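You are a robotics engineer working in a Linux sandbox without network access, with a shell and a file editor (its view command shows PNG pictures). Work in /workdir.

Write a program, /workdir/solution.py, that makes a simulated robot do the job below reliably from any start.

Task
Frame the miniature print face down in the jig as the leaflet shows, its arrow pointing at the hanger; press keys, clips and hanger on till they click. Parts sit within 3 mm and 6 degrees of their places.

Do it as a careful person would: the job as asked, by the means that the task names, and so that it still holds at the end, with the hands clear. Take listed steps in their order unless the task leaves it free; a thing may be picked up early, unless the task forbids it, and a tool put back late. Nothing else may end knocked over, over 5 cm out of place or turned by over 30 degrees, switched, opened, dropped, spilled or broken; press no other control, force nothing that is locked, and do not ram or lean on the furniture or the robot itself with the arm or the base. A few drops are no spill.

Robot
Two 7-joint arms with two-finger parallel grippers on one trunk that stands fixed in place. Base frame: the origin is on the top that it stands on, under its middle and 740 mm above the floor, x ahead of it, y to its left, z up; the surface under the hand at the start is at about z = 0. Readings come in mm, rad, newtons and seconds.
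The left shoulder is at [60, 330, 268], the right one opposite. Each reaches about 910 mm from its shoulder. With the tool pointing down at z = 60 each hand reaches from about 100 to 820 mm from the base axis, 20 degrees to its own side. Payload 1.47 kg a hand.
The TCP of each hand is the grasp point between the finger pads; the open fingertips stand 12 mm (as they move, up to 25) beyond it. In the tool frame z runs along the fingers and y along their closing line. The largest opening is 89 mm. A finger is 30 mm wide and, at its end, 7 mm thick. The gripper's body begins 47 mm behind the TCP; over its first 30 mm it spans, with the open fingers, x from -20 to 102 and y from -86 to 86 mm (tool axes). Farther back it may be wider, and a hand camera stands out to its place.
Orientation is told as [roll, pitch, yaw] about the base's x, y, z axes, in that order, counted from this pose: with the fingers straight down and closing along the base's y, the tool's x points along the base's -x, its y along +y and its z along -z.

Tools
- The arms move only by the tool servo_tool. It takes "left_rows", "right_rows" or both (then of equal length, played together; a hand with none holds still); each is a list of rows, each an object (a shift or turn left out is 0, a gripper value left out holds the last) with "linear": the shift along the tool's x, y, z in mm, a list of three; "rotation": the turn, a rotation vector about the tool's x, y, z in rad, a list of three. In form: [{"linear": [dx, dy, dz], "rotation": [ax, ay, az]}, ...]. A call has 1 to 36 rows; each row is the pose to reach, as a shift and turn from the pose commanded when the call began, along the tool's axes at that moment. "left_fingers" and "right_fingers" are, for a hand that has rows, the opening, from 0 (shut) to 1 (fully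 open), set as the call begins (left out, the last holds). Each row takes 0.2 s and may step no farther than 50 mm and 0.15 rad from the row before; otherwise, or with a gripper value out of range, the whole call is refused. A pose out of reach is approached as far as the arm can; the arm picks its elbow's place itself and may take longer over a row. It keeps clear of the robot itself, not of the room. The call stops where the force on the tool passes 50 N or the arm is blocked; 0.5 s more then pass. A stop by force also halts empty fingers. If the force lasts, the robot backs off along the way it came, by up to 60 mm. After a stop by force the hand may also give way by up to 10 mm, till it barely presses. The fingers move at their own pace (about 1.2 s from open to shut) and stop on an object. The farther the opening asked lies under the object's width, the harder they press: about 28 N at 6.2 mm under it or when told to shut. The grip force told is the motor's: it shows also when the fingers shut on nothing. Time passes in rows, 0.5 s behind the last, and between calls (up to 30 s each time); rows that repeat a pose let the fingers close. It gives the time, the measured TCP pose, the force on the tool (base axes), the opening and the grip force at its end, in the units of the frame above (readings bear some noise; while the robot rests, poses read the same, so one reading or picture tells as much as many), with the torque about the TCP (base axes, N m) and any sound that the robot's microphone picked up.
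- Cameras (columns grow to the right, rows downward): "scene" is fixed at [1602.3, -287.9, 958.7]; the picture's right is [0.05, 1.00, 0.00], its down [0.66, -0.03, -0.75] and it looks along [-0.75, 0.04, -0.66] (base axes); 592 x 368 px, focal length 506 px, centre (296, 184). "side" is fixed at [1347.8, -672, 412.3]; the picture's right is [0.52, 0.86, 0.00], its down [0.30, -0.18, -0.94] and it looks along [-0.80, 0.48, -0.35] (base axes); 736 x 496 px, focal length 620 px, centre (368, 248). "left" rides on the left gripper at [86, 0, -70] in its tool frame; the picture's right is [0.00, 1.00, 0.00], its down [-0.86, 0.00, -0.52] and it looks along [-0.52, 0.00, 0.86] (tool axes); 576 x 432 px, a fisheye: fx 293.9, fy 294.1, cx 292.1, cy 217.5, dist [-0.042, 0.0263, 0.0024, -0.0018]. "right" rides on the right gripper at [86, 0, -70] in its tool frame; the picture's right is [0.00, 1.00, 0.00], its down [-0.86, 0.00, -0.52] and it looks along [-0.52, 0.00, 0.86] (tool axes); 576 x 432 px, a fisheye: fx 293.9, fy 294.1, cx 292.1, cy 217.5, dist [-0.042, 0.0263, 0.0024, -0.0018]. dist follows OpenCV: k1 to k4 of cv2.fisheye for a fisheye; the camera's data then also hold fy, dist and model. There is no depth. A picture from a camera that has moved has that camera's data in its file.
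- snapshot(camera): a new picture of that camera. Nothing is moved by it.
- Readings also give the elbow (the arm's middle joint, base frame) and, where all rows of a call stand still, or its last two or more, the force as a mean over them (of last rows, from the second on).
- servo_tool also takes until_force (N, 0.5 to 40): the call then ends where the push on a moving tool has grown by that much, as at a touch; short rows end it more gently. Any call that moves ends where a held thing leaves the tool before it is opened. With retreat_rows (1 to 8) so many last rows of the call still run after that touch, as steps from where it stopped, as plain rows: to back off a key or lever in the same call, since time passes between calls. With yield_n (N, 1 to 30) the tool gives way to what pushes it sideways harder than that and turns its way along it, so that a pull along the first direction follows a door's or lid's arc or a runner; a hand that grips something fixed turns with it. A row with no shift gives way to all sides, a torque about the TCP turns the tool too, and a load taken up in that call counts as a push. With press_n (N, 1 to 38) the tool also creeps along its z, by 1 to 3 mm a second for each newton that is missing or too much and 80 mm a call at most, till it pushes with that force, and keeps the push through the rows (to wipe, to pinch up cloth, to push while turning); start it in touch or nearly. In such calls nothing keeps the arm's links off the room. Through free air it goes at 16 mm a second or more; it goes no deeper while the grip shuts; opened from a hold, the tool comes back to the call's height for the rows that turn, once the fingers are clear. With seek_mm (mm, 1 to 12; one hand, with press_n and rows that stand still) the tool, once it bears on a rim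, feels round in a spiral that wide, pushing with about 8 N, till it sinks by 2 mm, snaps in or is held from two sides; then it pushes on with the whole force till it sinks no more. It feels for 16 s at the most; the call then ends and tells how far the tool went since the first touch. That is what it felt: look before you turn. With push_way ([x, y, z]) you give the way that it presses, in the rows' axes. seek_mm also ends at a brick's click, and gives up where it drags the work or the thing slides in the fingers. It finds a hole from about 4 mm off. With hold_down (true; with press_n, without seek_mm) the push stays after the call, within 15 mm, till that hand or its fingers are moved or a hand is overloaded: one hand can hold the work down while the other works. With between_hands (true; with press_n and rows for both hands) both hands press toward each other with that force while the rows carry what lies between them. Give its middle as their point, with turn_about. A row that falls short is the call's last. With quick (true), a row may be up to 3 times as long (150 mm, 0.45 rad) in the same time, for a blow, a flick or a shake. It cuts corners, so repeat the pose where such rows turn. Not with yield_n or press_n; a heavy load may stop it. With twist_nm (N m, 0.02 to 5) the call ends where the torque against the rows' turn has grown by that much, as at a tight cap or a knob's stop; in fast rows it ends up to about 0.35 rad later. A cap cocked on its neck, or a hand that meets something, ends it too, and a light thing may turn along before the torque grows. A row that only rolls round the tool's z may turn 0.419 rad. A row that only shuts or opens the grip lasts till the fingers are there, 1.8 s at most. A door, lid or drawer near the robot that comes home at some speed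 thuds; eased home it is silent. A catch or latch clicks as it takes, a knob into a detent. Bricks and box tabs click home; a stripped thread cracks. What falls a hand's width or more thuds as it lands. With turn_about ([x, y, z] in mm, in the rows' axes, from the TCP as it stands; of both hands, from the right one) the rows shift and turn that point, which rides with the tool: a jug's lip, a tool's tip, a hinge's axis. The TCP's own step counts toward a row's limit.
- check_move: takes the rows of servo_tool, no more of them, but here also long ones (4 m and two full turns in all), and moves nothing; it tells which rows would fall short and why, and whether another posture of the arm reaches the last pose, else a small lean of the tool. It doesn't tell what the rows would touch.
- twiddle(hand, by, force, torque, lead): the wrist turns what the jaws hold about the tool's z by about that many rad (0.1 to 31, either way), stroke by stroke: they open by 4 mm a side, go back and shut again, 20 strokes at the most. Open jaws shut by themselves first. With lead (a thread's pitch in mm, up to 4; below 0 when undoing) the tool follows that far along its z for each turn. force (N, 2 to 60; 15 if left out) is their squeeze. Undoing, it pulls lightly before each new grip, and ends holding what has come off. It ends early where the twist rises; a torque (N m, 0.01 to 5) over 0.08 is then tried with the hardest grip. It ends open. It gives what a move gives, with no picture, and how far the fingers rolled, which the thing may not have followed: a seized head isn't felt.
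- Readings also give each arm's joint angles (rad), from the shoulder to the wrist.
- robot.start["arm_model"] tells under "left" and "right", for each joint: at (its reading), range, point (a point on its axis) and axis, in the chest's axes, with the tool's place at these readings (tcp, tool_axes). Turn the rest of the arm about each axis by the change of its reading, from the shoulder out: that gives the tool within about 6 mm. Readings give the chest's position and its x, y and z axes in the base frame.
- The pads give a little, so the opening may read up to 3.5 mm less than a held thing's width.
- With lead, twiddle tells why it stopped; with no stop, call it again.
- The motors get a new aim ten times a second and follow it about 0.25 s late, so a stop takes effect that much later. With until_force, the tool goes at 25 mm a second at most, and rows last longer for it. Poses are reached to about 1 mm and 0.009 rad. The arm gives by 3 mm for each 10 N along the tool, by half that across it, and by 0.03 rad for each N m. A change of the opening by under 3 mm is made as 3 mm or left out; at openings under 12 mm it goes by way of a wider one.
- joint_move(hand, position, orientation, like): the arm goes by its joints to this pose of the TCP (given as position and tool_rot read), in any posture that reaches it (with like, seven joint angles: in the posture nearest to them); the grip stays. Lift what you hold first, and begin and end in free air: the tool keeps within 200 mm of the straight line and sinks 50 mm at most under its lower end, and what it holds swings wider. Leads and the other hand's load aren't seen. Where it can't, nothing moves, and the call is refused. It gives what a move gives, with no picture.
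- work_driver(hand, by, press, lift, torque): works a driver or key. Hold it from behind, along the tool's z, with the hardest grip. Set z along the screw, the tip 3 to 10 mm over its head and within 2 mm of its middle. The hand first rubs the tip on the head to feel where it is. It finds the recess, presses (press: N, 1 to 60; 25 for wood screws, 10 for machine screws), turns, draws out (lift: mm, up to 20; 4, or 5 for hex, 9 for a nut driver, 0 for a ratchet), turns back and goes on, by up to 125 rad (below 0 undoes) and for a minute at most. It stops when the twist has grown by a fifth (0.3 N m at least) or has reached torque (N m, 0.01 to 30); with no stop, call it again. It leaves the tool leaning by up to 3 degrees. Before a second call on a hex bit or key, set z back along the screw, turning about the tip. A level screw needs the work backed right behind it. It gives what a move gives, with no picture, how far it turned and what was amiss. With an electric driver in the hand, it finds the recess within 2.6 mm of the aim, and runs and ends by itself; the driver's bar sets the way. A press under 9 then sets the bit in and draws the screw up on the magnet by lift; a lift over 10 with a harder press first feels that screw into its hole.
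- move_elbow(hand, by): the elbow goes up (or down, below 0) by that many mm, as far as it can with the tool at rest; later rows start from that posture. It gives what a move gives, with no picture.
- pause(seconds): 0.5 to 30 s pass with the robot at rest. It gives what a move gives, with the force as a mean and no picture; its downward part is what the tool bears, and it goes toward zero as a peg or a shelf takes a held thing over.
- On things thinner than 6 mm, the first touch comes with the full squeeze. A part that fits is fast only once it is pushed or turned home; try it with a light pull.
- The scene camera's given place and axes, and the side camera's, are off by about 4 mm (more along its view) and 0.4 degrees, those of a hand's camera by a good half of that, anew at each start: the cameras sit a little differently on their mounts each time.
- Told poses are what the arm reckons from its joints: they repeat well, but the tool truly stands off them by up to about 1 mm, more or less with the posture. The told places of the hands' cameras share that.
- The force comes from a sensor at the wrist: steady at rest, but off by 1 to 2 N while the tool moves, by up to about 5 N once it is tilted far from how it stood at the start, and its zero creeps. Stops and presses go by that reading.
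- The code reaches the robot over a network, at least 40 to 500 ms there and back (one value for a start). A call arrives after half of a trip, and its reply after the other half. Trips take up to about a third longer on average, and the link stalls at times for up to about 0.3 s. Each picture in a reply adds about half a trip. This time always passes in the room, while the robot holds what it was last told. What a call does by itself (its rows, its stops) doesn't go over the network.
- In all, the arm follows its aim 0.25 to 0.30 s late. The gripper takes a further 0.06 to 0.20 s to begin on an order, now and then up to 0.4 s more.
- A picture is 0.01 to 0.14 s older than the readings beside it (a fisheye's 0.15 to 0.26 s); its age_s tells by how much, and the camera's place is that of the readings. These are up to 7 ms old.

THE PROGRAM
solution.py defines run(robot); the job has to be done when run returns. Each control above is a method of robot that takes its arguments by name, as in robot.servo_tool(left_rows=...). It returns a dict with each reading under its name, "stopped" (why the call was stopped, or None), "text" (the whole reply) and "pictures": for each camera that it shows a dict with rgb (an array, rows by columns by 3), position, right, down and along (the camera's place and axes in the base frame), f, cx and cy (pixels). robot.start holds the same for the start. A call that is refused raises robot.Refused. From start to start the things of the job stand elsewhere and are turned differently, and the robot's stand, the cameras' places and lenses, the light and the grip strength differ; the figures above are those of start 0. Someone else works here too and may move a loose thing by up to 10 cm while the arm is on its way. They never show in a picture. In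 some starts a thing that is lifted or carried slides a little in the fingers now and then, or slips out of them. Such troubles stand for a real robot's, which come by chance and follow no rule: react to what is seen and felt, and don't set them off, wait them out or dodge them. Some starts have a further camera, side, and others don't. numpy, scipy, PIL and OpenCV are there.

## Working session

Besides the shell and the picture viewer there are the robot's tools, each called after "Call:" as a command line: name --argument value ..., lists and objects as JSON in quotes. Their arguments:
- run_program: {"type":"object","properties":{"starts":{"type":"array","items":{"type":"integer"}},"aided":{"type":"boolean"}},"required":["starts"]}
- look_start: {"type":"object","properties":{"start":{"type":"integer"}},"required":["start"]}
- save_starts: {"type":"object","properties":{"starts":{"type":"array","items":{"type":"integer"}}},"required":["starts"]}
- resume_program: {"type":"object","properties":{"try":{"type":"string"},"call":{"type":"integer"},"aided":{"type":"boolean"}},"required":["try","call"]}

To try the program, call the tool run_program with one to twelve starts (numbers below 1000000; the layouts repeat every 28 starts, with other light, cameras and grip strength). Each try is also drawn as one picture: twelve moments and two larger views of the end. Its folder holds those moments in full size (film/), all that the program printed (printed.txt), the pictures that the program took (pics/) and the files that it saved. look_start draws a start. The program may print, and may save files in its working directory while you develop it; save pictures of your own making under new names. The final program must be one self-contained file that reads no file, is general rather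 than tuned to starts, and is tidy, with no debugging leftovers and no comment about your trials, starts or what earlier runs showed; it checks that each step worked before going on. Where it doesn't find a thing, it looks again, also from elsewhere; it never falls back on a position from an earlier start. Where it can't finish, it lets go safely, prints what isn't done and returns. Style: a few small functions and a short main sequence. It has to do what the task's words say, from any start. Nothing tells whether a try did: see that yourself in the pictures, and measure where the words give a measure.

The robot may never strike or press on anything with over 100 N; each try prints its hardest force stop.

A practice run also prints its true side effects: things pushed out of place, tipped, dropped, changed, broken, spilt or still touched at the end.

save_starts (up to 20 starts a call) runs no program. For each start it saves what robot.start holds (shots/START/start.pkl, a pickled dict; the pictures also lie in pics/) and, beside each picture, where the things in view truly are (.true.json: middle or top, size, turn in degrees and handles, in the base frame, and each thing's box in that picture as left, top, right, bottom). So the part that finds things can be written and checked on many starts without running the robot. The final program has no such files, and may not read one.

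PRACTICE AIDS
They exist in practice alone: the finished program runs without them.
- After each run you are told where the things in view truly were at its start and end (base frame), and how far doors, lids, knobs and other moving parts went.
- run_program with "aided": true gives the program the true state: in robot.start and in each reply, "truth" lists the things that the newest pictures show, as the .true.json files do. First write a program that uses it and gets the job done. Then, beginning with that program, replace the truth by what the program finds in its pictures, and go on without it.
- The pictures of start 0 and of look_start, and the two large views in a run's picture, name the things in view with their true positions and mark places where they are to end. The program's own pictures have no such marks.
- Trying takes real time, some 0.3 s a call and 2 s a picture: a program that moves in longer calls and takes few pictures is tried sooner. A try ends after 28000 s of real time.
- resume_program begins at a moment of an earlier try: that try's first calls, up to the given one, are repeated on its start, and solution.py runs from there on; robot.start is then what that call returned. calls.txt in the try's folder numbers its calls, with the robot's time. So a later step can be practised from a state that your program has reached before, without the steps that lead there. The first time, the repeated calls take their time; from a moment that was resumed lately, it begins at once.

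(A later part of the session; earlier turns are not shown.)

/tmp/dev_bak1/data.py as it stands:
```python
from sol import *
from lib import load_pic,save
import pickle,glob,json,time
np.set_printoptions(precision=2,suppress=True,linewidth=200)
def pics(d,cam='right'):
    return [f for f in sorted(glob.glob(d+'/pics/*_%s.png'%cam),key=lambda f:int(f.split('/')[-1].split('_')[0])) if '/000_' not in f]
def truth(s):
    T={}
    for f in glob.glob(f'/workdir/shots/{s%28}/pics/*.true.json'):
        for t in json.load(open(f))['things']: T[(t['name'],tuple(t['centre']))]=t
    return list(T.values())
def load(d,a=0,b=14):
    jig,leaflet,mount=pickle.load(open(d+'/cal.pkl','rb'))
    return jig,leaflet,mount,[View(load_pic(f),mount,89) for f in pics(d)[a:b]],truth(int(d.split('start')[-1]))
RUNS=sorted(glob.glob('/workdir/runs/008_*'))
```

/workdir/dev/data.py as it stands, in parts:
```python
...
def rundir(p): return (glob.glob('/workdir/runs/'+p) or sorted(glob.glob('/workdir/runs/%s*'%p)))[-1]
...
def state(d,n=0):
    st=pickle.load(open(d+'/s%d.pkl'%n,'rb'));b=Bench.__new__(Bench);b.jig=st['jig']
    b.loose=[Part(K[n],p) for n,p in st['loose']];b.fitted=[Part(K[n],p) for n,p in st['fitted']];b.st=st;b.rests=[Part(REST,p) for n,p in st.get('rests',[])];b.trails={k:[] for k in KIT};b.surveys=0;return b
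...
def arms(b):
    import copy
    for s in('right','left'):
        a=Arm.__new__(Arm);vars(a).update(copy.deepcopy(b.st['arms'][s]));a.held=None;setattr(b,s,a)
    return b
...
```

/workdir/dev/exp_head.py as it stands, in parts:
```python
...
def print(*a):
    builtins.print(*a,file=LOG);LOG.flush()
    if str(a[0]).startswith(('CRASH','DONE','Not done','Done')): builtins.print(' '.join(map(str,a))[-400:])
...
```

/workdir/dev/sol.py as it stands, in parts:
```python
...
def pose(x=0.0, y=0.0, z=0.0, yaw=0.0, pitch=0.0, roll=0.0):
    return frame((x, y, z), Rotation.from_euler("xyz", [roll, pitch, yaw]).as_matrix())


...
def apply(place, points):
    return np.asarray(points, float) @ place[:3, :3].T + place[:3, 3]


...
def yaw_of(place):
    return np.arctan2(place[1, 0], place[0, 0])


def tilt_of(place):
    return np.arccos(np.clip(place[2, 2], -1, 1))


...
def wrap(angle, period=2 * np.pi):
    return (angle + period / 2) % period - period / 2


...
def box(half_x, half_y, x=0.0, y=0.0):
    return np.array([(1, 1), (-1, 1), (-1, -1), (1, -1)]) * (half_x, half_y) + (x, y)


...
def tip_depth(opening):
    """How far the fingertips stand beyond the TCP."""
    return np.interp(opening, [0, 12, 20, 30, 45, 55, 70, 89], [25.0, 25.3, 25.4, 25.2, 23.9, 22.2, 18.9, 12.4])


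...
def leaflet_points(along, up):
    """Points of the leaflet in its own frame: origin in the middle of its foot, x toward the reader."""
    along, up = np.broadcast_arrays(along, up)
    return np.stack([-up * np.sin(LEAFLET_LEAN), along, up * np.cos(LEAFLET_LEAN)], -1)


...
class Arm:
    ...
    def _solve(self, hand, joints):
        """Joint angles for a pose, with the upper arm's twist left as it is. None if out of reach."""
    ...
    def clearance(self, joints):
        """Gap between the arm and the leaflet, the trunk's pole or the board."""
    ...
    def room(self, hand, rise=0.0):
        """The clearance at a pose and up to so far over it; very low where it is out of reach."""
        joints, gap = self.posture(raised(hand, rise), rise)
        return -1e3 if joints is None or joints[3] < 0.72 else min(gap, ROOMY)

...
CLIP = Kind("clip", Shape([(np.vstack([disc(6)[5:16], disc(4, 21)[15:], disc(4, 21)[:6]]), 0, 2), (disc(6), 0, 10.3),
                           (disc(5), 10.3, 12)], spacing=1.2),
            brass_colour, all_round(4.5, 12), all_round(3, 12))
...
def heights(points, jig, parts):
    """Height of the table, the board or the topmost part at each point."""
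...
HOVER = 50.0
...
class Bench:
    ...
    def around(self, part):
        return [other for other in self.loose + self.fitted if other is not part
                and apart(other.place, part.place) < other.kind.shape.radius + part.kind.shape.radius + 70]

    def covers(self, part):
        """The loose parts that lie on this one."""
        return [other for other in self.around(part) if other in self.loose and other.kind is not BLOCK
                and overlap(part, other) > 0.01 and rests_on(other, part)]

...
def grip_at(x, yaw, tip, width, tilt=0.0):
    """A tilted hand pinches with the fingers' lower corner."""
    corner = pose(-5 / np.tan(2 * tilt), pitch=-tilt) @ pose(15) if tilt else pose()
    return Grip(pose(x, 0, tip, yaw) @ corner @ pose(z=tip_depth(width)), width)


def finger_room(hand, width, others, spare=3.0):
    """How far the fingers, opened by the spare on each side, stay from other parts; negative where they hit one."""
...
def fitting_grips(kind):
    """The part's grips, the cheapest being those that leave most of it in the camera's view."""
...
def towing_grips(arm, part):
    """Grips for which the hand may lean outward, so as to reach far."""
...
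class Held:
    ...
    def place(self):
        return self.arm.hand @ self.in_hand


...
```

Call:
run_program --starts '[15,16,17,18,19,20,21,22,23,25,26,27]'

```text
start 15: the program ran to its end; ended at 1087 s after 652 calls; force stops 0; side effects: none; picture: runs/029_start15/film.png
truly, at the start (base frame, mm): short frame rail middle [698.0, -557.0, 21.0], turned -135.0 degrees; long frame rail middle [737.0, -387.0, 21.0], turned 135.0 degrees; short frame rail middle [255.0, -79.0, 21.0], turned 17.0 degrees; long frame rail middle [382.0, -70.0, 21.0], turned 139.0 degrees; clear pane middle [580.0, -424.0, 18.0], turned 135.0 degrees; window mat middle [647.0, -491.0, 18.0], turned 135.0 degrees; miniature print middle [368.0, -212.0, 20.0], turned 135.0 degrees; backing board middle [345.0, -177.0, 22.0], turned -95.0 degrees; butterfly key middle [855.0, -432.0, 16.0], turned -74.0 degrees; butterfly key middle [748.0, -466.0, 16.0], turned 126.0 degrees; butterfly key middle [426.0, 44.0, 16.0], turned 79.0 degrees; butterfly key middle [551.0, -37.0, 16.0], turned 162.0 degrees; brass clip middle [712.0, -210.0, 15.0], turned -171.0 degrees; brass clip middle [670.0, -292.0, 15.0], turned -62.0 degrees; brass clip middle [499.0, -138.0, 15.0], turned -111.0 degrees; brass clip middle [493.0, -83.0, 15.0], turned 65.0 degrees
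truly, at the end (base frame, mm): short frame rail middle [478.0, -313.0, 35.0], turned -45.0 degrees; long frame rail middle [560.0, -290.0, 35.0], turned 45.0 degrees; short frame rail middle [583.0, -210.0, 35.0], turned 135.0 degrees; long frame rail middle [501.0, -233.0, 35.0], turned -135.0 degrees; clear pane middle [531.0, -261.0, 28.0], turned -45.0 degrees; window mat middle [529.0, -261.0, 30.0], turned -45.0 degrees; miniature print middle [529.0, -261.0, 32.0], turned -45.0 degrees; backing board middle [529.0, -261.0, 39.0], turned 135.0 degrees; butterfly key middle [446.0, -284.0, 34.0], turned -135.0 degrees; butterfly key middle [554.0, -177.0, 34.0], turned -45.0 degrees; butterfly key middle [615.0, -238.0, 34.0], turned 43.0 degrees; butterfly key middle [507.0, -345.0, 34.0], turned -45.0 degrees; brass clip middle [483.0, -308.0, 47.0], turned -44.0 degrees; brass clip middle [578.0, -214.0, 47.0], turned 134.0 degrees; brass clip middle [506.0, -237.0, 47.0], turned -134.0 degrees; brass clip middle [555.0, -285.0, 47.0], turned 46.0 degrees
DONE 17 []

start 16: the program ran to its end; ended at 1111 s after 643 calls; force stops 0; side effects: none; picture: runs/029_start16/film.png
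truly, at the start (base frame, mm): short frame rail middle [707.0, -585.0, 21.0], turned -2.0 degrees; long frame rail middle [797.0, -462.0, 21.0], turned -44.0 degrees; short frame rail middle [247.0, -62.0, 21.0], turned -133.0 degrees; long frame rail middle [377.0, -32.0, 21.0], turned -31.0 degrees; clear pane middle [580.0, -424.0, 18.0], turned 135.0 degrees; window mat middle [647.0, -491.0, 18.0], turned 135.0 degrees; miniature print middle [368.0, -212.0, 20.0], turned 135.0 degrees; backing board middle [369.0, -178.0, 24.0], turned 73.0 degrees; butterfly key middle [687.0, -215.0, 16.0], turned 165.0 degrees; butterfly key middle [631.0, -167.0, 16.0], turned 151.0 degrees; butterfly key middle [779.0, -256.0, 16.0], turned -122.0 degrees; butterfly key middle [582.0, -104.0, 16.0], turned 44.0 degrees; brass clip middle [673.0, -286.0, 15.0], turned -41.0 degrees; brass clip middle [878.0, -441.0, 15.0], turned 171.0 degrees; brass clip middle [489.0, -134.0, 15.0], turned 157.0 degrees; brass clip middle [437.0, 67.0, 15.0], turned 178.0 degrees
truly, at the end (base frame, mm): short frame rail middle [478.0, -313.0, 35.0], turned -45.0 degrees; long frame rail middle [501.0, -233.0, 35.0], turned -135.0 degrees; short frame rail middle [581.0, -209.0, 35.0], turned 135.0 degrees; long frame rail middle [559.0, -290.0, 35.0], turned 45.0 degrees; clear pane middle [530.0, -262.0, 28.0], turned -45.0 degrees; window mat middle [529.0, -262.0, 30.0], turned -45.0 degrees; miniature print middle [529.0, -261.0, 32.0], turned -45.0 degrees; backing board middle [529.0, -262.0, 39.0], turned 135.0 degrees; butterfly key middle [553.0, -177.0, 34.0], turned -45.0 degrees; butterfly key middle [614.0, -238.0, 34.0], turned 45.0 degrees; butterfly key middle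 [446.0, -285.0, 34.0], turned -135.0 degrees; butterfly key middle [507.0, -345.0, 34.0], turned -45.0 degrees; brass clip middle [577.0, -214.0, 47.0], turned 134.0 degrees; brass clip middle [483.0, -309.0, 47.0], turned -46.0 degrees; brass clip middle [505.0, -238.0, 47.0], turned -135.0 degrees; brass clip middle [554.0, -285.0, 47.0], turned 47.0 degrees
DONE 17 []

start 17: the program ran to its end; ended at 1031 s after 611 calls; force stops 0; side effects: none; picture: runs/029_start17/film.png
truly, at the start (base frame, mm): short frame rail middle [709.0, -575.0, 21.0], turned -38.0 degrees; long frame rail middle [737.0, -387.0, 21.0], turned 135.0 degrees; short frame rail middle [233.0, -49.0, 21.0], turned 65.0 degrees; long frame rail middle [405.0, -55.0, 21.0], turned 135.0 degrees; clear pane middle [580.0, -424.0, 18.0], turned 135.0 degrees; window mat middle [647.0, -491.0, 18.0], turned 135.0 degrees; miniature print middle [368.0, -212.0, 18.0], turned 135.0 degrees; backing board middle [321.0, -113.0, 22.0], turned -54.0 degrees; butterfly key middle [760.0, -295.0, 16.0], turned 175.0 degrees; butterfly key middle [811.0, -341.0, 16.0], turned 59.0 degrees; butterfly key middle [506.0, -66.0, 16.0], turned -46.0 degrees; butterfly key middle [405.0, -119.0, 16.0], turned -125.0 degrees; brass clip middle [666.0, -284.0, 15.0], turned 32.0 degrees; brass clip middle [593.0, -335.0, 15.0], turned 149.0 degrees; brass clip middle [480.0, -141.0, 15.0], turned 112.0 degrees; brass clip middle [410.0, 8.0, 15.0], turned 103.0 degrees
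truly, at the end (base frame, mm): short frame rail middle [478.0, -313.0, 35.0], turned -45.0 degrees; long frame rail middle [501.0, -233.0, 35.0], turned -135.0 degrees; short frame rail middle [582.0, -209.0, 35.0], turned 135.0 degrees; long frame rail middle [559.0, -290.0, 35.0], turned 45.0 degrees; clear pane middle [531.0, -261.0, 28.0], turned -45.0 degrees; window mat middle [530.0, -261.0, 30.0], turned -45.0 degrees; miniature print middle [529.0, -261.0, 32.0], turned -45.0 degrees; backing board middle [529.0, -261.0, 39.0], turned 135.0 degrees; butterfly key middle [615.0, -239.0, 34.0], turned 45.0 degrees; butterfly key middle [446.0, -284.0, 34.0], turned 44.0 degrees; butterfly key middle [554.0, -177.0, 34.0], turned 136.0 degrees; butterfly key middle [507.0, -345.0, 34.0], turned 133.0 degrees; brass clip middle [554.0, -286.0, 47.0], turned 46.0 degrees; brass clip middle [483.0, -308.0, 47.0], turned -46.0 degrees; brass clip middle [578.0, -214.0, 47.0], turned 136.0 degrees; brass clip middle [506.0, -237.0, 47.0], turned -134.0 degrees
DONE 17 []

start 18: the program ran to its end; ended at 1026 s after 680 calls; force stops 0; side effects: none; picture: runs/029_start18/film.png
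truly, at the start (base frame, mm): short frame rail middle [698.0, -557.0, 21.0], turned -135.0 degrees; long frame rail middle [737.0, -387.0, 21.0], turned 135.0 degrees; short frame rail middle [231.0, -51.0, 21.0], turned -62.0 degrees; long frame rail middle [387.0, -65.0, 21.0], turned 141.0 degrees; clear pane middle [580.0, -424.0, 18.0], turned 135.0 degrees; window mat middle [647.0, -491.0, 18.0], turned 135.0 degrees; miniature print middle [368.0, -212.0, 18.0], turned 135.0 degrees; backing board middle [373.0, -193.0, 25.0], turned 63.0 degrees; butterfly key middle [820.0, -349.0, 16.0], turned -104.0 degrees; butterfly key middle [753.0, -484.0, 16.0], turned -156.0 degrees; butterfly key middle [489.0, -74.0, 16.0], turned 41.0 degrees; butterfly key middle [410.0, -7.0, 16.0], turned 19.0 degrees; brass clip middle [657.0, -156.0, 15.0], turned -107.0 degrees; brass clip middle [613.0, -323.0, 15.0], turned 94.0 degrees; brass clip middle [287.0, 14.0, 15.0], turned -58.0 degrees; brass clip middle [452.0, -160.0, 15.0], turned 147.0 degrees
truly, at the end (base frame, mm): short frame rail middle [478.0, -313.0, 35.0], turned -45.0 degrees; long frame rail middle [501.0, -233.0, 35.0], turned -135.0 degrees; short frame rail middle [582.0, -210.0, 35.0], turned 135.0 degrees; long frame rail middle [559.0, -290.0, 35.0], turned 45.0 degrees; clear pane middle [530.0, -261.0, 28.0], turned -45.0 degrees; window mat middle [530.0, -262.0, 30.0], turned -45.0 degrees; miniature print middle [530.0, -261.0, 32.0], turned -45.0 degrees; backing board middle [529.0, -261.0, 39.0], turned 135.0 degrees; butterfly key middle [446.0, -284.0, 34.0], turned -135.0 degrees; butterfly key middle [614.0, -239.0, 34.0], turned -135.0 degrees; butterfly key middle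 [554.0, -177.0, 34.0], turned -45.0 degrees; butterfly key middle [507.0, -345.0, 34.0], turned -48.0 degrees; brass clip middle [506.0, -238.0, 47.0], turned -136.0 degrees; brass clip middle [578.0, -214.0, 47.0], turned 135.0 degrees; brass clip middle [554.0, -285.0, 47.0], turned 45.0 degrees; brass clip middle [483.0, -308.0, 47.0], turned -46.0 degrees
DONE 17 []

start 19: the program ran to its end; ended at 1609 s after 820 calls; force stops 0; side effects: none; picture: runs/029_start19/film.png
truly, at the start (base frame, mm): short frame rail middle [719.0, -556.0, 21.0], turned 20.0 degrees; long frame rail middle [750.0, -393.0, 21.0], turned 126.0 degrees; short frame rail middle [255.0, -48.0, 21.0], turned -16.0 degrees; long frame rail middle [405.0, -55.0, 21.0], turned 135.0 degrees; clear pane middle [580.0, -424.0, 18.0], turned 135.0 degrees; window mat middle [647.0, -491.0, 18.0], turned 135.0 degrees; miniature print middle [368.0, -212.0, 18.0], turned 135.0 degrees; backing board middle [301.0, -145.0, 23.0], turned 135.0 degrees; butterfly key middle [767.0, -283.0, 16.0], turned 89.0 degrees; butterfly key middle [699.0, -194.0, 16.0], turned 99.0 degrees; butterfly key middle [475.0, -165.0, 16.0], turned 139.0 degrees; butterfly key middle [519.0, 2.0, 16.0], turned 103.0 degrees; brass clip middle [884.0, -431.0, 15.0], turned -49.0 degrees; brass clip middle [666.0, -260.0, 15.0], turned 135.0 degrees; brass clip middle [438.0, 73.0, 15.0], turned -53.0 degrees; brass clip middle [520.0, -90.0, 15.0], turned -129.0 degrees
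truly, at the end (base frame, mm): short frame rail middle [479.0, -313.0, 35.0], turned -45.0 degrees; long frame rail middle [501.0, -233.0, 35.0], turned -135.0 degrees; short frame rail middle [581.0, -210.0, 35.0], turned 135.0 degrees; long frame rail middle [559.0, -290.0, 35.0], turned 45.0 degrees; clear pane middle [530.0, -262.0, 28.0], turned -45.0 degrees; window mat middle [530.0, -262.0, 30.0], turned -45.0 degrees; miniature print middle [529.0, -262.0, 32.0], turned -45.0 degrees; backing board middle [530.0, -262.0, 39.0], turned 135.0 degrees; butterfly key middle [446.0, -285.0, 34.0], turned 45.0 degrees; butterfly key middle [614.0, -239.0, 34.0], turned 46.0 degrees; butterfly key middle [553.0, -178.0, 34.0], turned -45.0 degrees; butterfly key middle [507.0, -345.0, 34.0], turned -45.0 degrees; brass clip middle [884.0, -431.0, 15.0], turned -49.0 degrees; brass clip middle [576.0, -215.0, 47.0], turned 136.0 degrees; brass clip middle [506.0, -238.0, 47.0], turned -134.0 degrees; brass clip middle [554.0, -285.0, 47.0], turned 45.0 degrees
Not done no clip is in sight and free
DONE 15 []

start 20: the program ran to its end; ended at 1103 s after 660 calls; force stops 0; side effects: none; picture: runs/029_start20/film.png
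truly, at the start (base frame, mm): short frame rail middle [741.0, -557.0, 21.0], turned -25.0 degrees; long frame rail middle [737.0, -387.0, 21.0], turned 135.0 degrees; short frame rail middle [258.0, -126.0, 21.0], turned 54.0 degrees; long frame rail middle [454.0, -77.0, 21.0], turned -45.0 degrees; clear pane middle [580.0, -424.0, 18.0], turned 135.0 degrees; window mat middle [647.0, -491.0, 18.0], turned 135.0 degrees; miniature print middle [368.0, -212.0, 18.0], turned 135.0 degrees; backing board middle [390.0, -183.0, 25.0], turned 118.0 degrees; butterfly key middle [694.0, -277.0, 16.0], turned 3.0 degrees; butterfly key middle [809.0, -492.0, 16.0], turned 49.0 degrees; butterfly key middle [310.0, -32.0, 16.0], turned -54.0 degrees; butterfly key middle [489.0, -25.0, 16.0], turned -152.0 degrees; brass clip middle [750.0, -298.0, 15.0], turned -166.0 degrees; brass clip middle [684.0, -395.0, 15.0], turned 66.0 degrees; brass clip middle [346.0, -84.0, 15.0], turned 136.0 degrees; brass clip middle [339.0, 61.0, 15.0], turned 37.0 degrees
truly, at the end (base frame, mm): short frame rail middle [478.0, -313.0, 35.0], turned -45.0 degrees; long frame rail middle [501.0, -233.0, 35.0], turned -135.0 degrees; short frame rail middle [582.0, -209.0, 35.0], turned 135.0 degrees; long frame rail middle [560.0, -290.0, 35.0], turned 45.0 degrees; clear pane middle [531.0, -261.0, 28.0], turned -45.0 degrees; window mat middle [529.0, -261.0, 30.0], turned -45.0 degrees; miniature print middle [530.0, -262.0, 32.0], turned -45.0 degrees; backing board middle [529.0, -262.0, 39.0], turned 135.0 degrees; butterfly key middle [615.0, -238.0, 34.0], turned 45.0 degrees; butterfly key middle [446.0, -284.0, 34.0], turned 45.0 degrees; butterfly key middle [554.0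, -177.0, 34.0], turned 138.0 degrees; butterfly key middle [507.0, -345.0, 34.0], turned 134.0 degrees; brass clip middle [577.0, -214.0, 47.0], turned 135.0 degrees; brass clip middle [506.0, -237.0, 47.0], turned -133.0 degrees; brass clip middle [483.0, -308.0, 47.0], turned -43.0 degrees; brass clip middle [555.0, -285.0, 47.0], turned 46.0 degrees
DONE 17 []

start 21: the program ran to its end; ended at 1263 s after 807 calls; force stops 0; side effects: none; picture: runs/029_start21/film.png
truly, at the start (base frame, mm): short frame rail middle [698.0, -557.0, 21.0], turned -135.0 degrees; long frame rail middle [821.0, -338.0, 21.0], turned -44.0 degrees; short frame rail middle [215.0, -59.0, 21.0], turned 45.0 degrees; long frame rail middle [405.0, -55.0, 21.0], turned 135.0 degrees; clear pane middle [580.0, -424.0, 18.0], turned 135.0 degrees; window mat middle [647.0, -491.0, 18.0], turned 135.0 degrees; miniature print middle [368.0, -212.0, 18.0], turned 135.0 degrees; backing board middle [315.0, -101.0, 22.0], turned -179.0 degrees; butterfly key middle [692.0, -309.0, 16.0], turned -9.0 degrees; butterfly key middle [653.0, -145.0, 16.0], turned 142.0 degrees; butterfly key middle [493.0, -142.0, 16.0], turned 112.0 degrees; butterfly key middle [588.0, -89.0, 16.0], turned -120.0 degrees; brass clip middle [753.0, -492.0, 15.0], turned 25.0 degrees; brass clip middle [777.0, -355.0, 15.0], turned 41.0 degrees; brass clip middle [615.0, -123.0, 15.0], turned 5.0 degrees; brass clip middle [409.0, 100.0, 15.0], turned -16.0 degrees
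truly, at the end (base frame, mm): short frame rail middle [478.0, -313.0, 35.0], turned -45.0 degrees; long frame rail middle [501.0, -233.0, 35.0], turned -135.0 degrees; short frame rail middle [581.0, -210.0, 35.0], turned 135.0 degrees; long frame rail middle [559.0, -290.0, 35.0], turned 45.0 degrees; clear pane middle [530.0, -261.0, 28.0], turned -45.0 degrees; window mat middle [529.0, -262.0, 30.0], turned -45.0 degrees; miniature print middle [530.0, -262.0, 32.0], turned -45.0 degrees; backing board middle [530.0, -262.0, 39.0], turned 135.0 degrees; butterfly key middle [507.0, -345.0, 34.0], turned 136.0 degrees; butterfly key middle [446.0, -285.0, 34.0], turned 45.0 degrees; butterfly key middle [553.0, -178.0, 34.0], turned -45.0 degrees; butterfly key middle [614.0, -238.0, 34.0], turned -135.0 degrees; brass clip middle [576.0, -215.0, 47.0], turned 135.0 degrees; brass clip middle [506.0, -238.0, 47.0], turned -135.0 degrees; brass clip middle [554.0, -285.0, 47.0], turned 45.0 degrees; brass clip middle [541.0, -124.0, 15.0], turned 29.0 degrees
Not done no clip is in sight and free
DONE 15 []

start 22: the program ran to its end; ended at 1064 s after 629 calls; force stops 0; side effects: none; picture: runs/029_start22/film.png
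truly, at the start (base frame, mm): short frame rail middle [698.0, -557.0, 21.0], turned -135.0 degrees; long frame rail middle [737.0, -387.0, 21.0], turned 135.0 degrees; short frame rail middle [239.0, -97.0, 21.0], turned -135.0 degrees; long frame rail middle [424.0, -76.0, 21.0], turned -33.0 degrees; clear pane middle [580.0, -424.0, 18.0], turned 135.0 degrees; window mat middle [647.0, -491.0, 18.0], turned 135.0 degrees; miniature print middle [368.0, -212.0, 18.0], turned 135.0 degrees; backing board middle [341.0, -150.0, 24.0], turned 17.0 degrees; butterfly key middle [575.0, -63.0, 16.0], turned 139.0 degrees; butterfly key middle [630.0, -163.0, 16.0], turned -69.0 degrees; butterfly key middle [691.0, -169.0, 16.0], turned 102.0 degrees; butterfly key middle [453.0, 14.0, 16.0], turned -111.0 degrees; brass clip middle [830.0, -322.0, 15.0], turned -81.0 degrees; brass clip middle [658.0, -280.0, 15.0], turned -56.0 degrees; brass clip middle [339.0, 31.0, 15.0], turned -144.0 degrees; brass clip middle [370.0, 63.0, 15.0], turned 151.0 degrees
truly, at the end (base frame, mm): short frame rail middle [478.0, -313.0, 35.0], turned -45.0 degrees; long frame rail middle [502.0, -233.0, 35.0], turned -135.0 degrees; short frame rail middle [582.0, -210.0, 35.0], turned 135.0 degrees; long frame rail middle [559.0, -290.0, 35.0], turned 45.0 degrees; clear pane middle [530.0, -261.0, 28.0], turned -45.0 degrees; window mat middle [530.0, -261.0, 30.0], turned -45.0 degrees; miniature print middle [530.0, -262.0, 32.0], turned -45.0 degrees; backing board middle [529.0, -261.0, 39.0], turned 135.0 degrees; butterfly key middle [615.0, -239.0, 34.0], turned 45.0 degrees; butterfly key middle [507.0, -345.0, 34.0], turned 135.0 degrees; butterfly key middle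 [554.0, -178.0, 34.0], turned -47.0 degrees; butterfly key middle [447.0, -284.0, 34.0], turned -135.0 degrees; brass clip middle [483.0, -308.0, 47.0], turned -45.0 degrees; brass clip middle [578.0, -214.0, 47.0], turned 134.0 degrees; brass clip middle [555.0, -285.0, 47.0], turned 45.0 degrees; brass clip middle [507.0, -237.0, 47.0], turned -134.0 degrees
DONE 17 []

start 23: the program ran to its end; ended at 1192 s after 676 calls; force stops 0; side effects: none; picture: runs/029_start23/film.png
truly, at the start (base frame, mm): short frame rail middle [698.0, -557.0, 21.0], turned -135.0 degrees; long frame rail middle [823.0, -445.0, 21.0], turned -57.0 degrees; short frame rail middle [242.0, -62.0, 21.0], turned -96.0 degrees; long frame rail middle [480.0, -54.0, 21.0], turned -137.0 degrees; clear pane middle [580.0, -424.0, 18.0], turned 135.0 degrees; window mat middle [647.0, -491.0, 18.0], turned 135.0 degrees; miniature print middle [368.0, -212.0, 18.0], turned 135.0 degrees; backing board middle [387.0, 23.0, 21.0], turned -179.0 degrees; butterfly key middle [500.0, -131.0, 16.0], turned 145.0 degrees; butterfly key middle [452.0, -149.0, 16.0], turned -60.0 degrees; butterfly key middle [596.0, -98.0, 16.0], turned 81.0 degrees; butterfly key middle [610.0, -327.0, 16.0], turned -96.0 degrees; brass clip middle [697.0, -368.0, 15.0], turned -39.0 degrees; brass clip middle [739.0, -266.0, 15.0], turned 12.0 degrees; brass clip middle [464.0, 4.0, 15.0], turned 135.0 degrees; brass clip middle [531.0, -88.0, 15.0], turned -82.0 degrees
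truly, at the end (base frame, mm): short frame rail middle [582.0, -210.0, 35.0], turned 135.0 degrees; long frame rail middle [501.0, -233.0, 35.0], turned -135.0 degrees; short frame rail middle [478.0, -313.0, 35.0], turned -45.0 degrees; long frame rail middle [559.0, -290.0, 35.0], turned 45.0 degrees; clear pane middle [530.0, -261.0, 28.0], turned -45.0 degrees; window mat middle [530.0, -262.0, 30.0], turned -45.0 degrees; miniature print middle [529.0, -261.0, 32.0], turned -45.0 degrees; backing board middle [529.0, -261.0, 39.0], turned 135.0 degrees; butterfly key middle [554.0, -178.0, 34.0], turned -46.0 degrees; butterfly key middle [507.0, -345.0, 34.0], turned 135.0 degrees; butterfly key middle [446.0, -284.0, 34.0], turned 45.0 degrees; butterfly key middle [614.0, -238.0, 34.0], turned -135.0 degrees; brass clip middle [555.0, -285.0, 47.0], turned 45.0 degrees; brass clip middle [578.0, -214.0, 47.0], turned 135.0 degrees; brass clip middle [483.0, -308.0, 47.0], turned -45.0 degrees; brass clip middle [506.0, -237.0, 47.0], turned -134.0 degrees
DONE 17 []

start 25: the program ran to its end; ended at 1207 s after 729 calls; force stops 0; side effects: none; picture: runs/029_start25/film.png
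truly, at the start (base frame, mm): short frame rail middle [677.0, -609.0, 21.0], turned 56.0 degrees; long frame rail middle [696.0, -311.0, 21.0], turned 20.0 degrees; short frame rail middle [209.0, -119.0, 21.0], turned 145.0 degrees; long frame rail middle [369.0, -90.0, 21.0], turned 135.0 degrees; clear pane middle [544.0, -460.0, 18.0], turned 135.0 degrees; window mat middle [612.0, -527.0, 18.0], turned 135.0 degrees; miniature print middle [332.0, -247.0, 18.0], turned 135.0 degrees; backing board middle [304.0, -206.0, 24.0], turned -9.0 degrees; butterfly key middle [526.0, -134.0, 16.0], turned 83.0 degrees; butterfly key middle [837.0, -432.0, 16.0], turned -47.0 degrees; butterfly key middle [569.0, -177.0, 16.0], turned 96.0 degrees; butterfly key middle [495.0, -44.0, 16.0], turned 150.0 degrees; brass clip middle [513.0, -417.0, 15.0], turned -48.0 degrees; brass clip middle [712.0, -439.0, 15.0], turned -104.0 degrees; brass clip middle [352.0, -4.0, 15.0], turned -151.0 degrees; brass clip middle [257.0, -10.0, 15.0], turned -10.0 degrees
truly, at the end (base frame, mm): short frame rail middle [547.0, -245.0, 35.0], turned 135.0 degrees; long frame rail middle [524.0, -326.0, 35.0], turned 45.0 degrees; short frame rail middle [443.0, -349.0, 35.0], turned -45.0 degrees; long frame rail middle [466.0, -268.0, 35.0], turned -135.0 degrees; clear pane middle [495.0, -297.0, 28.0], turned -45.0 degrees; window mat middle [494.0, -297.0, 30.0], turned -45.0 degrees; miniature print middle [494.0, -297.0, 32.0], turned -45.0 degrees; backing board middle [494.0, -297.0, 39.0], turned 135.0 degrees; butterfly key middle [518.0, -213.0, 34.0], turned -45.0 degrees; butterfly key middle [411.0, -320.0, 34.0], turned -136.0 degrees; butterfly key middle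 [471.0, -381.0, 34.0], turned -46.0 degrees; butterfly key middle [579.0, -274.0, 34.0], turned -135.0 degrees; brass clip middle [448.0, -344.0, 47.0], turned -45.0 degrees; brass clip middle [520.0, -321.0, 47.0], turned 44.0 degrees; brass clip middle [542.0, -250.0, 47.0], turned 135.0 degrees; brass clip middle [471.0, -273.0, 47.0], turned -134.0 degrees
DONE 17 []

start 26: the program ran to its end; ended at 895 s after 581 calls; force stops 0; side effects: none; picture: runs/029_start26/film.png
truly, at the start (base frame, mm): short frame rail middle [649.0, -561.0, 21.0], turned -34.0 degrees; long frame rail middle [732.0, -392.0, 21.0], turned -42.0 degrees; short frame rail middle [135.0, -79.0, 21.0], turned -113.0 degrees; long frame rail middle [260.0, 52.0, 21.0], turned -41.0 degrees; clear pane middle [509.0, -424.0, 18.0], turned 135.0 degrees; window mat middle [576.0, -491.0, 18.0], turned 135.0 degrees; miniature print middle [297.0, -212.0, 18.0], turned 135.0 degrees; backing board middle [245.0, -168.0, 21.0], turned 132.0 degrees; butterfly key middle [742.0, -292.0, 16.0], turned -109.0 degrees; butterfly key middle [540.0, -100.0, 16.0], turned 149.0 degrees; butterfly key middle [426.0, -23.0, 16.0], turned -130.0 degrees; butterfly key middle [292.0, -74.0, 16.0], turned -40.0 degrees; brass clip middle [601.0, -159.0, 15.0], turned 177.0 degrees; brass clip middle [641.0, -437.0, 15.0], turned -140.0 degrees; brass clip middle [404.0, -102.0, 15.0], turned -100.0 degrees; brass clip middle [189.0, -11.0, 15.0], turned 77.0 degrees
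truly, at the end (base frame, mm): short frame rail middle [511.0, -209.0, 35.0], turned 135.0 degrees; long frame rail middle [431.0, -233.0, 35.0], turned -135.0 degrees; short frame rail middle [408.0, -313.0, 35.0], turned -45.0 degrees; long frame rail middle [489.0, -290.0, 35.0], turned 45.0 degrees; clear pane middle [460.0, -261.0, 28.0], turned -45.0 degrees; window mat middle [459.0, -262.0, 30.0], turned -45.0 degrees; miniature print middle [459.0, -261.0, 32.0], turned -45.0 degrees; backing board middle [459.0, -262.0, 39.0], turned 135.0 degrees; butterfly key middle [544.0, -238.0, 34.0], turned -135.0 degrees; butterfly key middle [436.0, -345.0, 34.0], turned -46.0 degrees; butterfly key middle [376.0, -284.0, 34.0], turned -135.0 degrees; butterfly key middle [483.0, -177.0, 34.0], turned 135.0 degrees; brass clip middle [413.0, -308.0, 47.0], turned -46.0 degrees; brass clip middle [435.0, -238.0, 47.0], turned -136.0 degrees; brass clip middle [484.0, -285.0, 47.0], turned 44.0 degrees; brass clip middle [507.0, -214.0, 47.0], turned 134.0 degrees
DONE 17 []

start 27: the program ran to its end; ended at 1074 s after 698 calls; force stops 0; side effects: none; picture: runs/029_start27/film.png
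truly, at the start (base frame, mm): short frame rail middle [745.0, -551.0, 21.0], turned 175.0 degrees; long frame rail middle [737.0, -387.0, 21.0], turned 135.0 degrees; short frame rail middle [239.0, -97.0, 21.0], turned -135.0 degrees; long frame rail middle [414.0, -109.0, 21.0], turned -53.0 degrees; clear pane middle [580.0, -424.0, 18.0], turned 135.0 degrees; window mat middle [647.0, -491.0, 18.0], turned 135.0 degrees; miniature print middle [368.0, -212.0, 18.0], turned 135.0 degrees; backing board middle [301.0, -145.0, 23.0], turned 135.0 degrees; butterfly key middle [806.0, -291.0, 16.0], turned 52.0 degrees; butterfly key middle [661.0, -382.0, 16.0], turned -15.0 degrees; butterfly key middle [612.0, -143.0, 16.0], turned 73.0 degrees; butterfly key middle [450.0, 53.0, 16.0], turned 168.0 degrees; brass clip middle [704.0, -424.0, 15.0], turned 51.0 degrees; brass clip middle [805.0, -375.0, 15.0], turned 163.0 degrees; brass clip middle [245.0, -19.0, 15.0], turned 65.0 degrees; brass clip middle [385.0, 32.0, 15.0], turned -86.0 degrees
truly, at the end (base frame, mm): short frame rail middle [478.0, -313.0, 35.0], turned -45.0 degrees; long frame rail middle [501.0, -233.0, 35.0], turned -135.0 degrees; short frame rail middle [582.0, -209.0, 35.0], turned 135.0 degrees; long frame rail middle [559.0, -290.0, 35.0], turned 45.0 degrees; clear pane middle [530.0, -261.0, 28.0], turned -45.0 degrees; window mat middle [529.0, -261.0, 30.0], turned -45.0 degrees; miniature print middle [530.0, -262.0, 32.0], turned -45.0 degrees; backing board middle [529.0, -261.0, 39.0], turned 135.0 degrees; butterfly key middle [446.0, -285.0, 34.0], turned 47.0 degrees; butterfly key middle [614.0, -238.0, 34.0], turned -135.0 degrees; butterfly key middle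 [507.0, -345.0, 34.0], turned -44.0 degrees; butterfly key middle [553.0, -177.0, 34.0], turned -45.0 degrees; brass clip middle [577.0, -214.0, 47.0], turned 136.0 degrees; brass clip middle [483.0, -308.0, 47.0], turned -45.0 degrees; brass clip middle [555.0, -285.0, 47.0], turned 45.0 degrees; brass clip middle [506.0, -237.0, 47.0], turned -134.0 degrees
DONE 17 []
```

```bash
cd /workdir/dev; for s in 19 21; do echo == $s; grep -v '^   #' ../runs/029_start$s/log.txt | grep -E 'survey|TROUBLE|examine|gone|STEP 1[2-6]|!!|lost|tipped|spot' | cut -c1-260; done
```

```text
== 19
gone []
survey long rai:0.66 long rai:0.65 short ra:0.68 short ra:0.61 backing:0.45 mat:0.73 face-up :0.52 pane:0.41 hanger:0.58 clip:0.59 clip:0.53 clip:0.52 clip:0.45 key:0.68 key:0.66 key:0.64 key:0.57 missing []
  spot 4.6163136889309575
  spot 5.753097386361416
   !! ['heard: snap']
TROUBLE the key is not in the fingers 229
  lost at [519.12   1.33   8.93]
gone ['pane']
  examine 3 [445.35  29.41   9.  ] [9.] key:0.87 fallen key:0.39 fallen key:0.26
survey backing:0.45 mat:0.73 face-up :0.52 hanger:0.58 clip:0.59 clip:0.53 clip:0.52 clip:0.45 key:0.66 key:0.64 pane:0.39 key:0.87 missing []
   !! ['heard: snap']
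   !! ['heard: snap']
  spot 4.879495396540551
   !! ['heard: snap']
STEP 12 clip call 513
   !! ['heard: snap']
STEP 13 clip call 549
   !! ['heard: snap']
STEP 14 clip call 584
   !! ['heard: snap']
STEP 15 clip call 628
TROUBLE no clip is in sight and free 628
gone []
survey hanger:0.58 clip:0.59 missing []
TROUBLE no clip is in sight and free 665
gone []
survey hanger:0.58 clip:0.59 missing []
TROUBLE no clip is in sight and free 703
gone []
survey hanger:0.58 clip:0.59 missing []
TROUBLE no clip is in sight and free 740
gone []
survey hanger:0.58 clip:0.59 missing []
TROUBLE no clip is in sight and free 777
gone []
survey hanger:0.58 clip:0.59 missing []
TROUBLE no clip is in sight and free 813
== 21
gone []
survey long rai:0.69 long rai:0.67 short ra:0.67 short ra:0.60 backing:0.66 mat:0.74 face-up :0.54 pane:0.50 hanger:0.69 clip:0.61 clip:0.60 clip:0.60 clip:0.52 key:0.61 key:0.60 key:0.59 key:0.59 missing []
  spot 4.494233098188022
   !! ['heard: snap']
   !! ['heard: snap']
   !! ['heard: snap']
   !! ['heard: snap']
STEP 12 clip call 425
   !! ['stopped (right hand): the held thing left the tool; the commanded pose is now the measured one']
TROUBLE the right arm was stopped on its way 436
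  lost at [ 550.96 -172.17   66.64]
gone []
  examine 3 [ 540.84 -124.19    9.  ] [9.] clip:0.80 fallen clip:0.34 fallen clip:0.40 fallen clip:0.48
survey hanger:0.69 clip:0.61 clip:0.60 clip:0.52 clip:0.80 missing []
   !! ['heard: snap']
STEP 13 clip call 523
  spot 1.3577774240365372
   !! ['heard: snap']
STEP 14 clip call 574
  spot 1.989661725945137
   !! ['heard: snap']
STEP 15 clip call 622
TROUBLE no clip is in sight and free 622
gone []
survey hanger:0.69 clip:0.80 missing []
TROUBLE no clip is in sight and free 658
gone []
survey hanger:0.69 clip:0.80 missing []
TROUBLE no clip is in sight and free 694
gone []
survey hanger:0.69 clip:0.80 missing []
TROUBLE no clip is in sight and free 730
gone []
survey hanger:0.69 clip:0.80 missing []
TROUBLE no clip is in sight and free 766
gone []
survey hanger:0.69 clip:0.80 missing []
TROUBLE no clip is in sight and free 802
```

```bash
cd /workdir/runs; for d in 029_*; do echo "$d lifts $(grep -c '^  grip' $d/log.txt) slid $(grep -c SLID $d/log.txt) tuck $(grep -c tuck $d/log.txt) | $(grep -E '^(TROUBLE|   !!)' $d/log.txt | grep -v 'heard: snap' | sed -e 's/TROUBLE the //; s/ [0-9]*$//' | tr '\n' ';' | cut -c1-330)"; done
```

```text
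029_start15 lifts 19 slid 2 tuck 0 | 
029_start16 lifts 21 slid 0 tuck 0 | 
029_start17 lifts 19 slid 0 tuck 0 | 
029_start18 lifts 20 slid 0 tuck 0 | short rail is not where it was;
029_start19 lifts 19 slid 0 tuck 0 | key is not in the fingers;TROUBLE no clip is in sight and free;TROUBLE no clip is in sight and free;TROUBLE no clip is in sight and free;TROUBLE no clip is in sight and free;TROUBLE no clip is in sight and free;TROUBLE no clip is in sight and free;
029_start20 lifts 20 slid 2 tuck 0 | 
029_start21 lifts 19 slid 1 tuck 0 |    !! ['stopped (right hand): the held thing left the tool; the commanded pose is now the measured one'];right arm was stopped on its way;TROUBLE no clip is in sight and free;TROUBLE no clip is in sight and free;TROUBLE no clip is in sight and free;TROUBLE no clip is in sight and free;TROUBLE no clip is in sight and free;TROUBLE
029_start22 lifts 19 slid 0 tuck 0 | 
029_start23 lifts 19 slid 2 tuck 0 |    !! ['stopped in row 5 (right hand): the held thing left the tool; the commanded pose is now the measured one'];short rail is not in the fingers;TROUBLE no hanger is in sight and free;
029_start25 lifts 21 slid 2 tuck 0 | key is not in the fingers;   !! ['stopped in row 4 (right hand): the held thing left the tool; the commanded pose is now the measured one'];pane is not in the fingers;
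029_start26 lifts 17 slid 0 tuck 0 | 
029_start27 lifts 22 slid 2 tuck 0 | short rail is not where it was;
```

```bash
cd /workdir/dev; cat > t.py <<'EOF'
from data import *
for p in('029_start19','029_start21'):
    b=arms(state(rundir(p),15));part=[q for q in b.loose if q.kind is CLIP][0];arm=b.right
    print(p,part.place[:3,3],tilt_of(part.place),'covers',[(o.kind.name) for o in b.covers(part)],[(o.kind.name,o.place[:3,3].round()) for o in b.around(part)],'dist',np.hypot(*(part.place[:2,3]-arm.shoulder[:2])),arm.shoulder)
    for g in towing_grips(arm,part)+fitting_grips(CLIP)[:2]:
        h=part.place@g.hand;tips=apply(h,np.c_[box(15,g.width/2),np.full(4,-tip_depth(g.width))])
        print('  t%.1f y%.1f low %.1f fr %s room %.0f'%(tilt_of(g.hand),yaw_of(h),(tips[:,2]-heights(tips,b.jig,())).min(),finger_room(h,g.width,b.around(part)),arm.room(h,HOVER)),end='')
    print()
EOF
python3 t.py; grep -v '^   #' ../runs/029_start23/log.txt | grep -E 'survey|TROUBLE|examine|gone' | cut -c1-260
```

```text
029_start19 [ 876.48 -436.29    9.  ] 0.0 covers [] [] dist 823.2706166816412 [  60.13 -329.78  267.9 ]
  t0.0 y-2.4 low 3.0 fr 6 room -1000  t0.0 y-2.0 low 3.0 fr 6 room -1000  t0.0 y-1.6 low 3.0 fr 6 room -1000  t0.0 y-1.2 low 3.0 fr 6 room -1000  t0.3 y-1.2 low 3.0 fr 6 room -1000  t0.5 y-1.2 low 3.0 fr 6 room -1000  t0.7 y-1.2 low 3.0 fr 6 room -1000  t0.9 y-1.2 low 3.0 fr 6 room -1000  t0.0 y-0.9 low 3.0 fr 6 room -1000  t0.3 y-0.9 low 3.0 fr 6 room -1000  t0.5 y-0.9 low 3.0 fr 6 room -1000  t0.7 y-0.9 low 3.0 fr 6 room -1000  t0.9 y-0.9 low 3.0 fr 6 room -1000  t0.0 y-0.5 low 3.0 fr 6 room -1000  t0.3 y-0.5 low 3.0 fr 6 room -1000  t0.5 y-0.5 low 3.0 fr 6 room -1000  t0.7 y-0.5 low 3.0 fr 6 room -1000  t0.9 y-0.5 low 3.0 fr 6 room -1000  t0.0 y-0.1 low 3.0 fr 6 room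 -1000  t0.3 y-0.1 low 3.0 fr 6 room -1000  t0.5 y-0.1 low 3.0 fr 6 room -1000  t0.7 y-0.1 low 3.0 fr 6 room -1000  t0.9 y-0.1 low 3.0 fr 6 room -1000  t0.0 y0.3 low 3.0 fr 6 room -1000  t0.3 y0.3 low 3.0 fr 6 room -1000  t0.5 y0.3 low 3.0 fr 6 room -1000  t0.7 y0.3 low 3.0 fr 6 room -1000  t0.9 y0.3 low 3.0 fr 6 room -1000  t0.0 y0.7 low 3.0 fr 6 room -1000  t0.3 y0.7 low 3.0 fr 6 room -1000  t0.5 y0.7 low 3.0 fr 6 room -1000  t0.7 y0.7 low 3.0 fr 6 room -1000  t0.9 y0.7 low 3.0 fr 6 room -1000  t0.0 y1.1 low 3.0 fr 6 room -1000  t0.3 y1.1 low 3.0 fr 6 room -1000  t0.5 y1.1 low 3.0 fr 6 room -1000  t0.7 y1.1 low 3.0 fr 6 room -1000  t0.9 y1.1 low 3.0 fr 6 room -1000  t0.0 y1.5 low 3.0 fr 6 room -1000  t0.0 y1.9 low 3.0 fr 6 room -1000  t0.0 y2.3 low 3.0 fr 6 room -1000  t0.0 y2.7 low 3.0 fr 6 room -1000  t0.0 y3.1 low 3.0 fr 6 room -1000  t0.0 y-2.8 low 3.0 fr 6 room -1000  t0.0 y-2.4 low 4.5 fr 6 room -1000  t0.0 y-2.0 low 4.5 fr 6 room -1000
029_start21 [ 545.39 -132.21    9.34] 0.0 covers [] [('jig', array([ 531., -261.,    9.])), ('long rail', array([ 561., -292.,   23.])), ('long rail', array([ 500., -231.,   23.])), ('short rail', array([ 584., -208.,   23.])), ('key', array([ 554., -178.,   27.])), ('pane', array([ 531., -261.,   27.])), ('mat', array([ 531., -261.,   29.])), ('print', array([ 531., -261.,   31.])), ('backing', array([ 531., -261.,   33.])), ('clip', array([ 500., -231.,   41.])), ('clip', array([ 584., -208.,   41.]))] dist 524.2894838068004 [  59.83 -329.98  268.  ]
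  t0.0 y-1.1 low 3.3 fr -1.5 room 25  t0.0 y-0.7 low 3.3 fr -1.5 room 25  t0.3 y-0.7 low 3.3 fr -1.5 room 25  t0.5 y-0.7 low 3.3 fr -1.5 room 25  t0.7 y-0.7 low 3.3 fr -1.5 room 25  t0.9 y-0.7 low 3.3 fr -1.5 room 25  t0.0 y-0.3 low 3.3 fr -1.5 room 25  t0.3 y-0.3 low 3.3 fr -1.5 room 25  t0.5 y-0.3 low 3.3 fr -1.5 room 25  t0.7 y-0.3 low 3.3 fr -1.5 room 25  t0.9 y-0.3 low 3.3 fr -1.5 room 25  t0.0 y0.1 low 3.3 fr -1.5 room 25  t0.3 y0.1 low 3.3 fr -1.5 room 25  t0.5 y0.1 low 3.3 fr -1.5 room 25  t0.7 y0.1 low 3.3 fr -1.5 room 25  t0.9 y0.1 low 3.3 fr -1.5 room 25  t0.0 y0.5 low 3.3 fr -1.5 room 25  t0.3 y0.5 low 3.3 fr -1.5 room 25  t0.5 y0.5 low 3.3 fr -1.5 room 25  t0.7 y0.5 low 3.3 fr -1.5 room 25  t0.9 y0.5 low 3.3 fr -1.5 room 25  t0.0 y0.9 low 3.3 fr -1.5 room 25  t0.3 y0.9 low 3.3 fr -1.5 room 25  t0.5 y0.9 low 3.3 fr -1.5 room 25  t0.7 y0.9 low 3.3 fr -1.5 room 25  t0.9 y0.9 low 3.3 fr -1.5 room 25  t0.0 y1.3 low 3.3 fr -1.5 room 25  t0.3 y1.3 low 3.3 fr -1.5 room 25  t0.5 y1.3 low 3.3 fr -1.5 room 25  t0.7 y1.3 low 3.3 fr -1.5 room 25  t0.9 y1.3 low 3.3 fr -1.5 room 25  t0.0 y1.7 low 3.3 fr -1.5 room 25  t0.3 y1.7 low 3.3 fr -1.5 room 25  t0.5 y1.7 low 3.3 fr -1.5 room 25  t0.7 y1.7 low 3.3 fr -1.5 room 25  t0.9 y1.7 low 3.3 fr -1.5 room 25  t0.0 y2.1 low 3.3 fr -1.5 room 25  t0.0 y2.5 low 3.3 fr -1.5 room 25  t0.0 y2.8 low 3.3 fr -1.5 room 25  t0.0 y-3.0 low 3.3 fr -1.5 room 25  t0.0 y-2.7 low 3.3 fr -1.5 room 25  t0.0 y-2.3 low 3.3 fr -1.5 room 25  t0.0 y-1.9 low 3.3 fr -1.5 room 25  t0.0 y-1.5 low 3.3 fr -1.5 room 25  t0.0 y-1.1 low 4.8 fr -1.5 room 25  t0.0 y-0.7 low 4.8 fr -1.5 room 25
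gone []
survey long rai:0.74 long rai:0.71 short ra:0.65 short ra:0.64 backing:0.64 mat:0.74 face-up :0.54 pane:0.56 clip:0.60 clip:0.58 clip:0.58 clip:0.57 key:0.72 key:0.66 key:0.65 key:0.61 missing ['hanger']
TROUBLE the short rail is not in the fingers 132
gone []
survey short ra:0.64 backing:0.64 mat:0.74 face-up :0.54 pane:0.56 clip:0.60 clip:0.58 clip:0.58 clip:0.57 key:0.72 key:0.66 key:0.65 key:0.61 short ra:0.66 missing ['hanger']
TROUBLE no hanger is in sight and free 602
gone []
  examine 3 [385.3   81.36   9.  ] [9.] hanger:0.80 fallen hanger:0.44 fallen hanger:0.46
survey hanger:0.80 missing []
```

```bash
cd /workdir/dev; cat > t.py <<'EOF'
from data import *
b=arms(state(rundir('029_start19'),15));part=[q for q in b.loose if q.kind is CLIP][0];arm=b.right
print(arm.model['range'].T);print('leaflet corners',apply(arm.leaflet,leaflet_points(np.array([-210,210,-210,210.]),np.array([0,0,310,310.]))))
for tilt in(.3,.5,.7,.9,1.1):
  for yaw in(-.9,-.5,-.1,.3):
    hand=pose(*part.place[:3,3],yaw)@grip_at(0,0,3,12,tilt).hand
    bearing = np.arctan2(*(hand[:2, 3] - arm.shoulder[:2])[::-1]);s=''
    for twist in(1.5,1,.5,0,-.5,-1,-1.5,-1.9,-2.3):
        seed = np.array([bearing - twist, 0.3, twist, 1.9, 0, 1.0, wrap(bearing - yaw_of(hand))])
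        j=arm._solve(hand,seed)
        s+=' %4.0f/%.2f'%(arm.clearance(j),j[3]) if j is not None else '     -    '
    print(tilt,'%4.1f'%yaw,s)
EOF
python3 t.py; cat t_far.py | head -40
```

```text
[[-3.05 -2.02 -3.05 -0.05 -3.05 -1.66 -3.05]
 [ 3.05  2.06  3.05  3.16  3.05  3.11  3.05]]
leaflet corners [[ 553.14 -516.9    -0.  ]
 [ 248.83 -227.43   -0.  ]
 [ 446.31 -629.21  268.47]
 [ 142.   -339.73  268.47]]
0.3 -0.9      -         -         -         -         -         -         -         -         -    
0.3 -0.5      -         -         -         -         -         -         -         -         -    
0.3 -0.1      -         -         -         -         -         -         -         -         -    
0.3  0.3      -         -         -         -         -         -         -         -         -    
0.5 -0.9      -         -         -         -         -         -         -         -         -    
0.5 -0.5      -         -         -         -         -         -         -         -         -    
0.5 -0.1   -50/0.68  -41/0.69  -32/0.74  -33/0.77  -32/0.74  -31/0.69  -30/0.68  -45/0.68  -37/0.71
0.5  0.3      -         -         -         -         -         -         -         -         -    
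0.7 -0.9      -         -         -         -         -         -         -         -         -    
0.7 -0.5   -54/0.98  -48/0.94  -26/0.95  -25/1.00  -21/1.04  -15/0.97  -14/0.94  -51/0.95  -38/0.94
0.7 -0.1   -53/1.03  -52/1.01  -31/1.05  -23/1.13  -21/1.04  -17/1.01  -14/1.03  -53/1.01  -54/1.01
0.7  0.3   -53/0.91  -53/0.95  -34/1.01  -26/0.97  -28/0.92  -26/0.91  -25/0.95  -54/0.92  -55/0.97
0.9 -0.9   -52/0.83  -46/0.79  -39/0.77  -33/0.79  -25/0.84  -16/0.86  -15/0.80  -56/0.81  -42/0.78
0.9 -0.5   -54/1.17  -55/1.11  -22/1.07  -23/1.07  -20/1.16  -10/1.09   -7/1.07  -54/1.14  -50/1.10
0.9 -0.1   -58/1.16  -52/1.09  -42/1.05  -24/1.24  -20/1.06  -12/1.11   -7/1.18  -49/1.13  -54/1.07
0.9  0.3   -57/1.05  -54/1.09  -21/1.14  -24/1.06  -24/1.06  -20/1.09  -18/1.15  -43/1.06  -54/1.14
1.1 -0.9   -52/0.94  -48/0.90  -38/0.87  -32/0.86  -22/0.89  -12/0.95  -10/0.91  -52/0.92  -43/0.89
1.1 -0.5   -55/1.26  -54/1.22  -21/1.16  -23/1.10  -21/1.06   -9/1.07   -5/1.08  -55/1.24  -54/1.20
1.1 -0.1   -57/1.19  -52/1.09  -42/0.97  -30/1.28  -20/1.04  -10/1.14   -4/1.22  -42/1.14  -52/1.06
1.1  0.3   -57/1.08  -49/1.18  -25/1.08  -23/1.10  -23/1.15  -19/1.20  -15/1.25  -47/1.09     -    
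from t_arm import *
import json,glob
def truth(s):
    T={}
    for f in glob.glob(f'../shots/{s}/pics/*.true.json'):
        j=json.load(open(f))
        for t in (j['things'] if isinstance(j,dict) else j): T[(t['name'],tuple(t['centre']))]=t
    return list(T.values())
if __name__=='__main__':
  for s in range(28):
    J,L=C[s];r=Arm(rob(s),'right',L);o=[]
    for t in truth(s):
        p=np.array(t['centre'],float);d=p[:2]-r.shoulder[:2];D=np.hypot(*d)
        best=[]
        for tilt in (0,.25,.5,.7,.9):
            h=pose(p[0],p[1],12,np.arctan2(d[1],d[0]))@pose(pitch=-tilt)@pose(12*(tilt>0),0,25);c=-99,0
            for tw in (0,-.5,-1,-1.5,.5,1):
                q=r.posture(h,(tw,))
                if q is not None: c=max(c,(int(r.clearance(q)),tw))
            best.append(c)
            if c[0]>=15: break
        if best[0][0]<15:
            k=max(range(len(best)),key=lambda i:best[i]);o.append('%s%d:%d(t%d,%.1f)'%(t['name'].split()[-1][0],D,best[k][0],k,best[k][1]))
    print(s,apply(L,leaflet_points(210.,310.))[:2].round(),' '.join(o))
```

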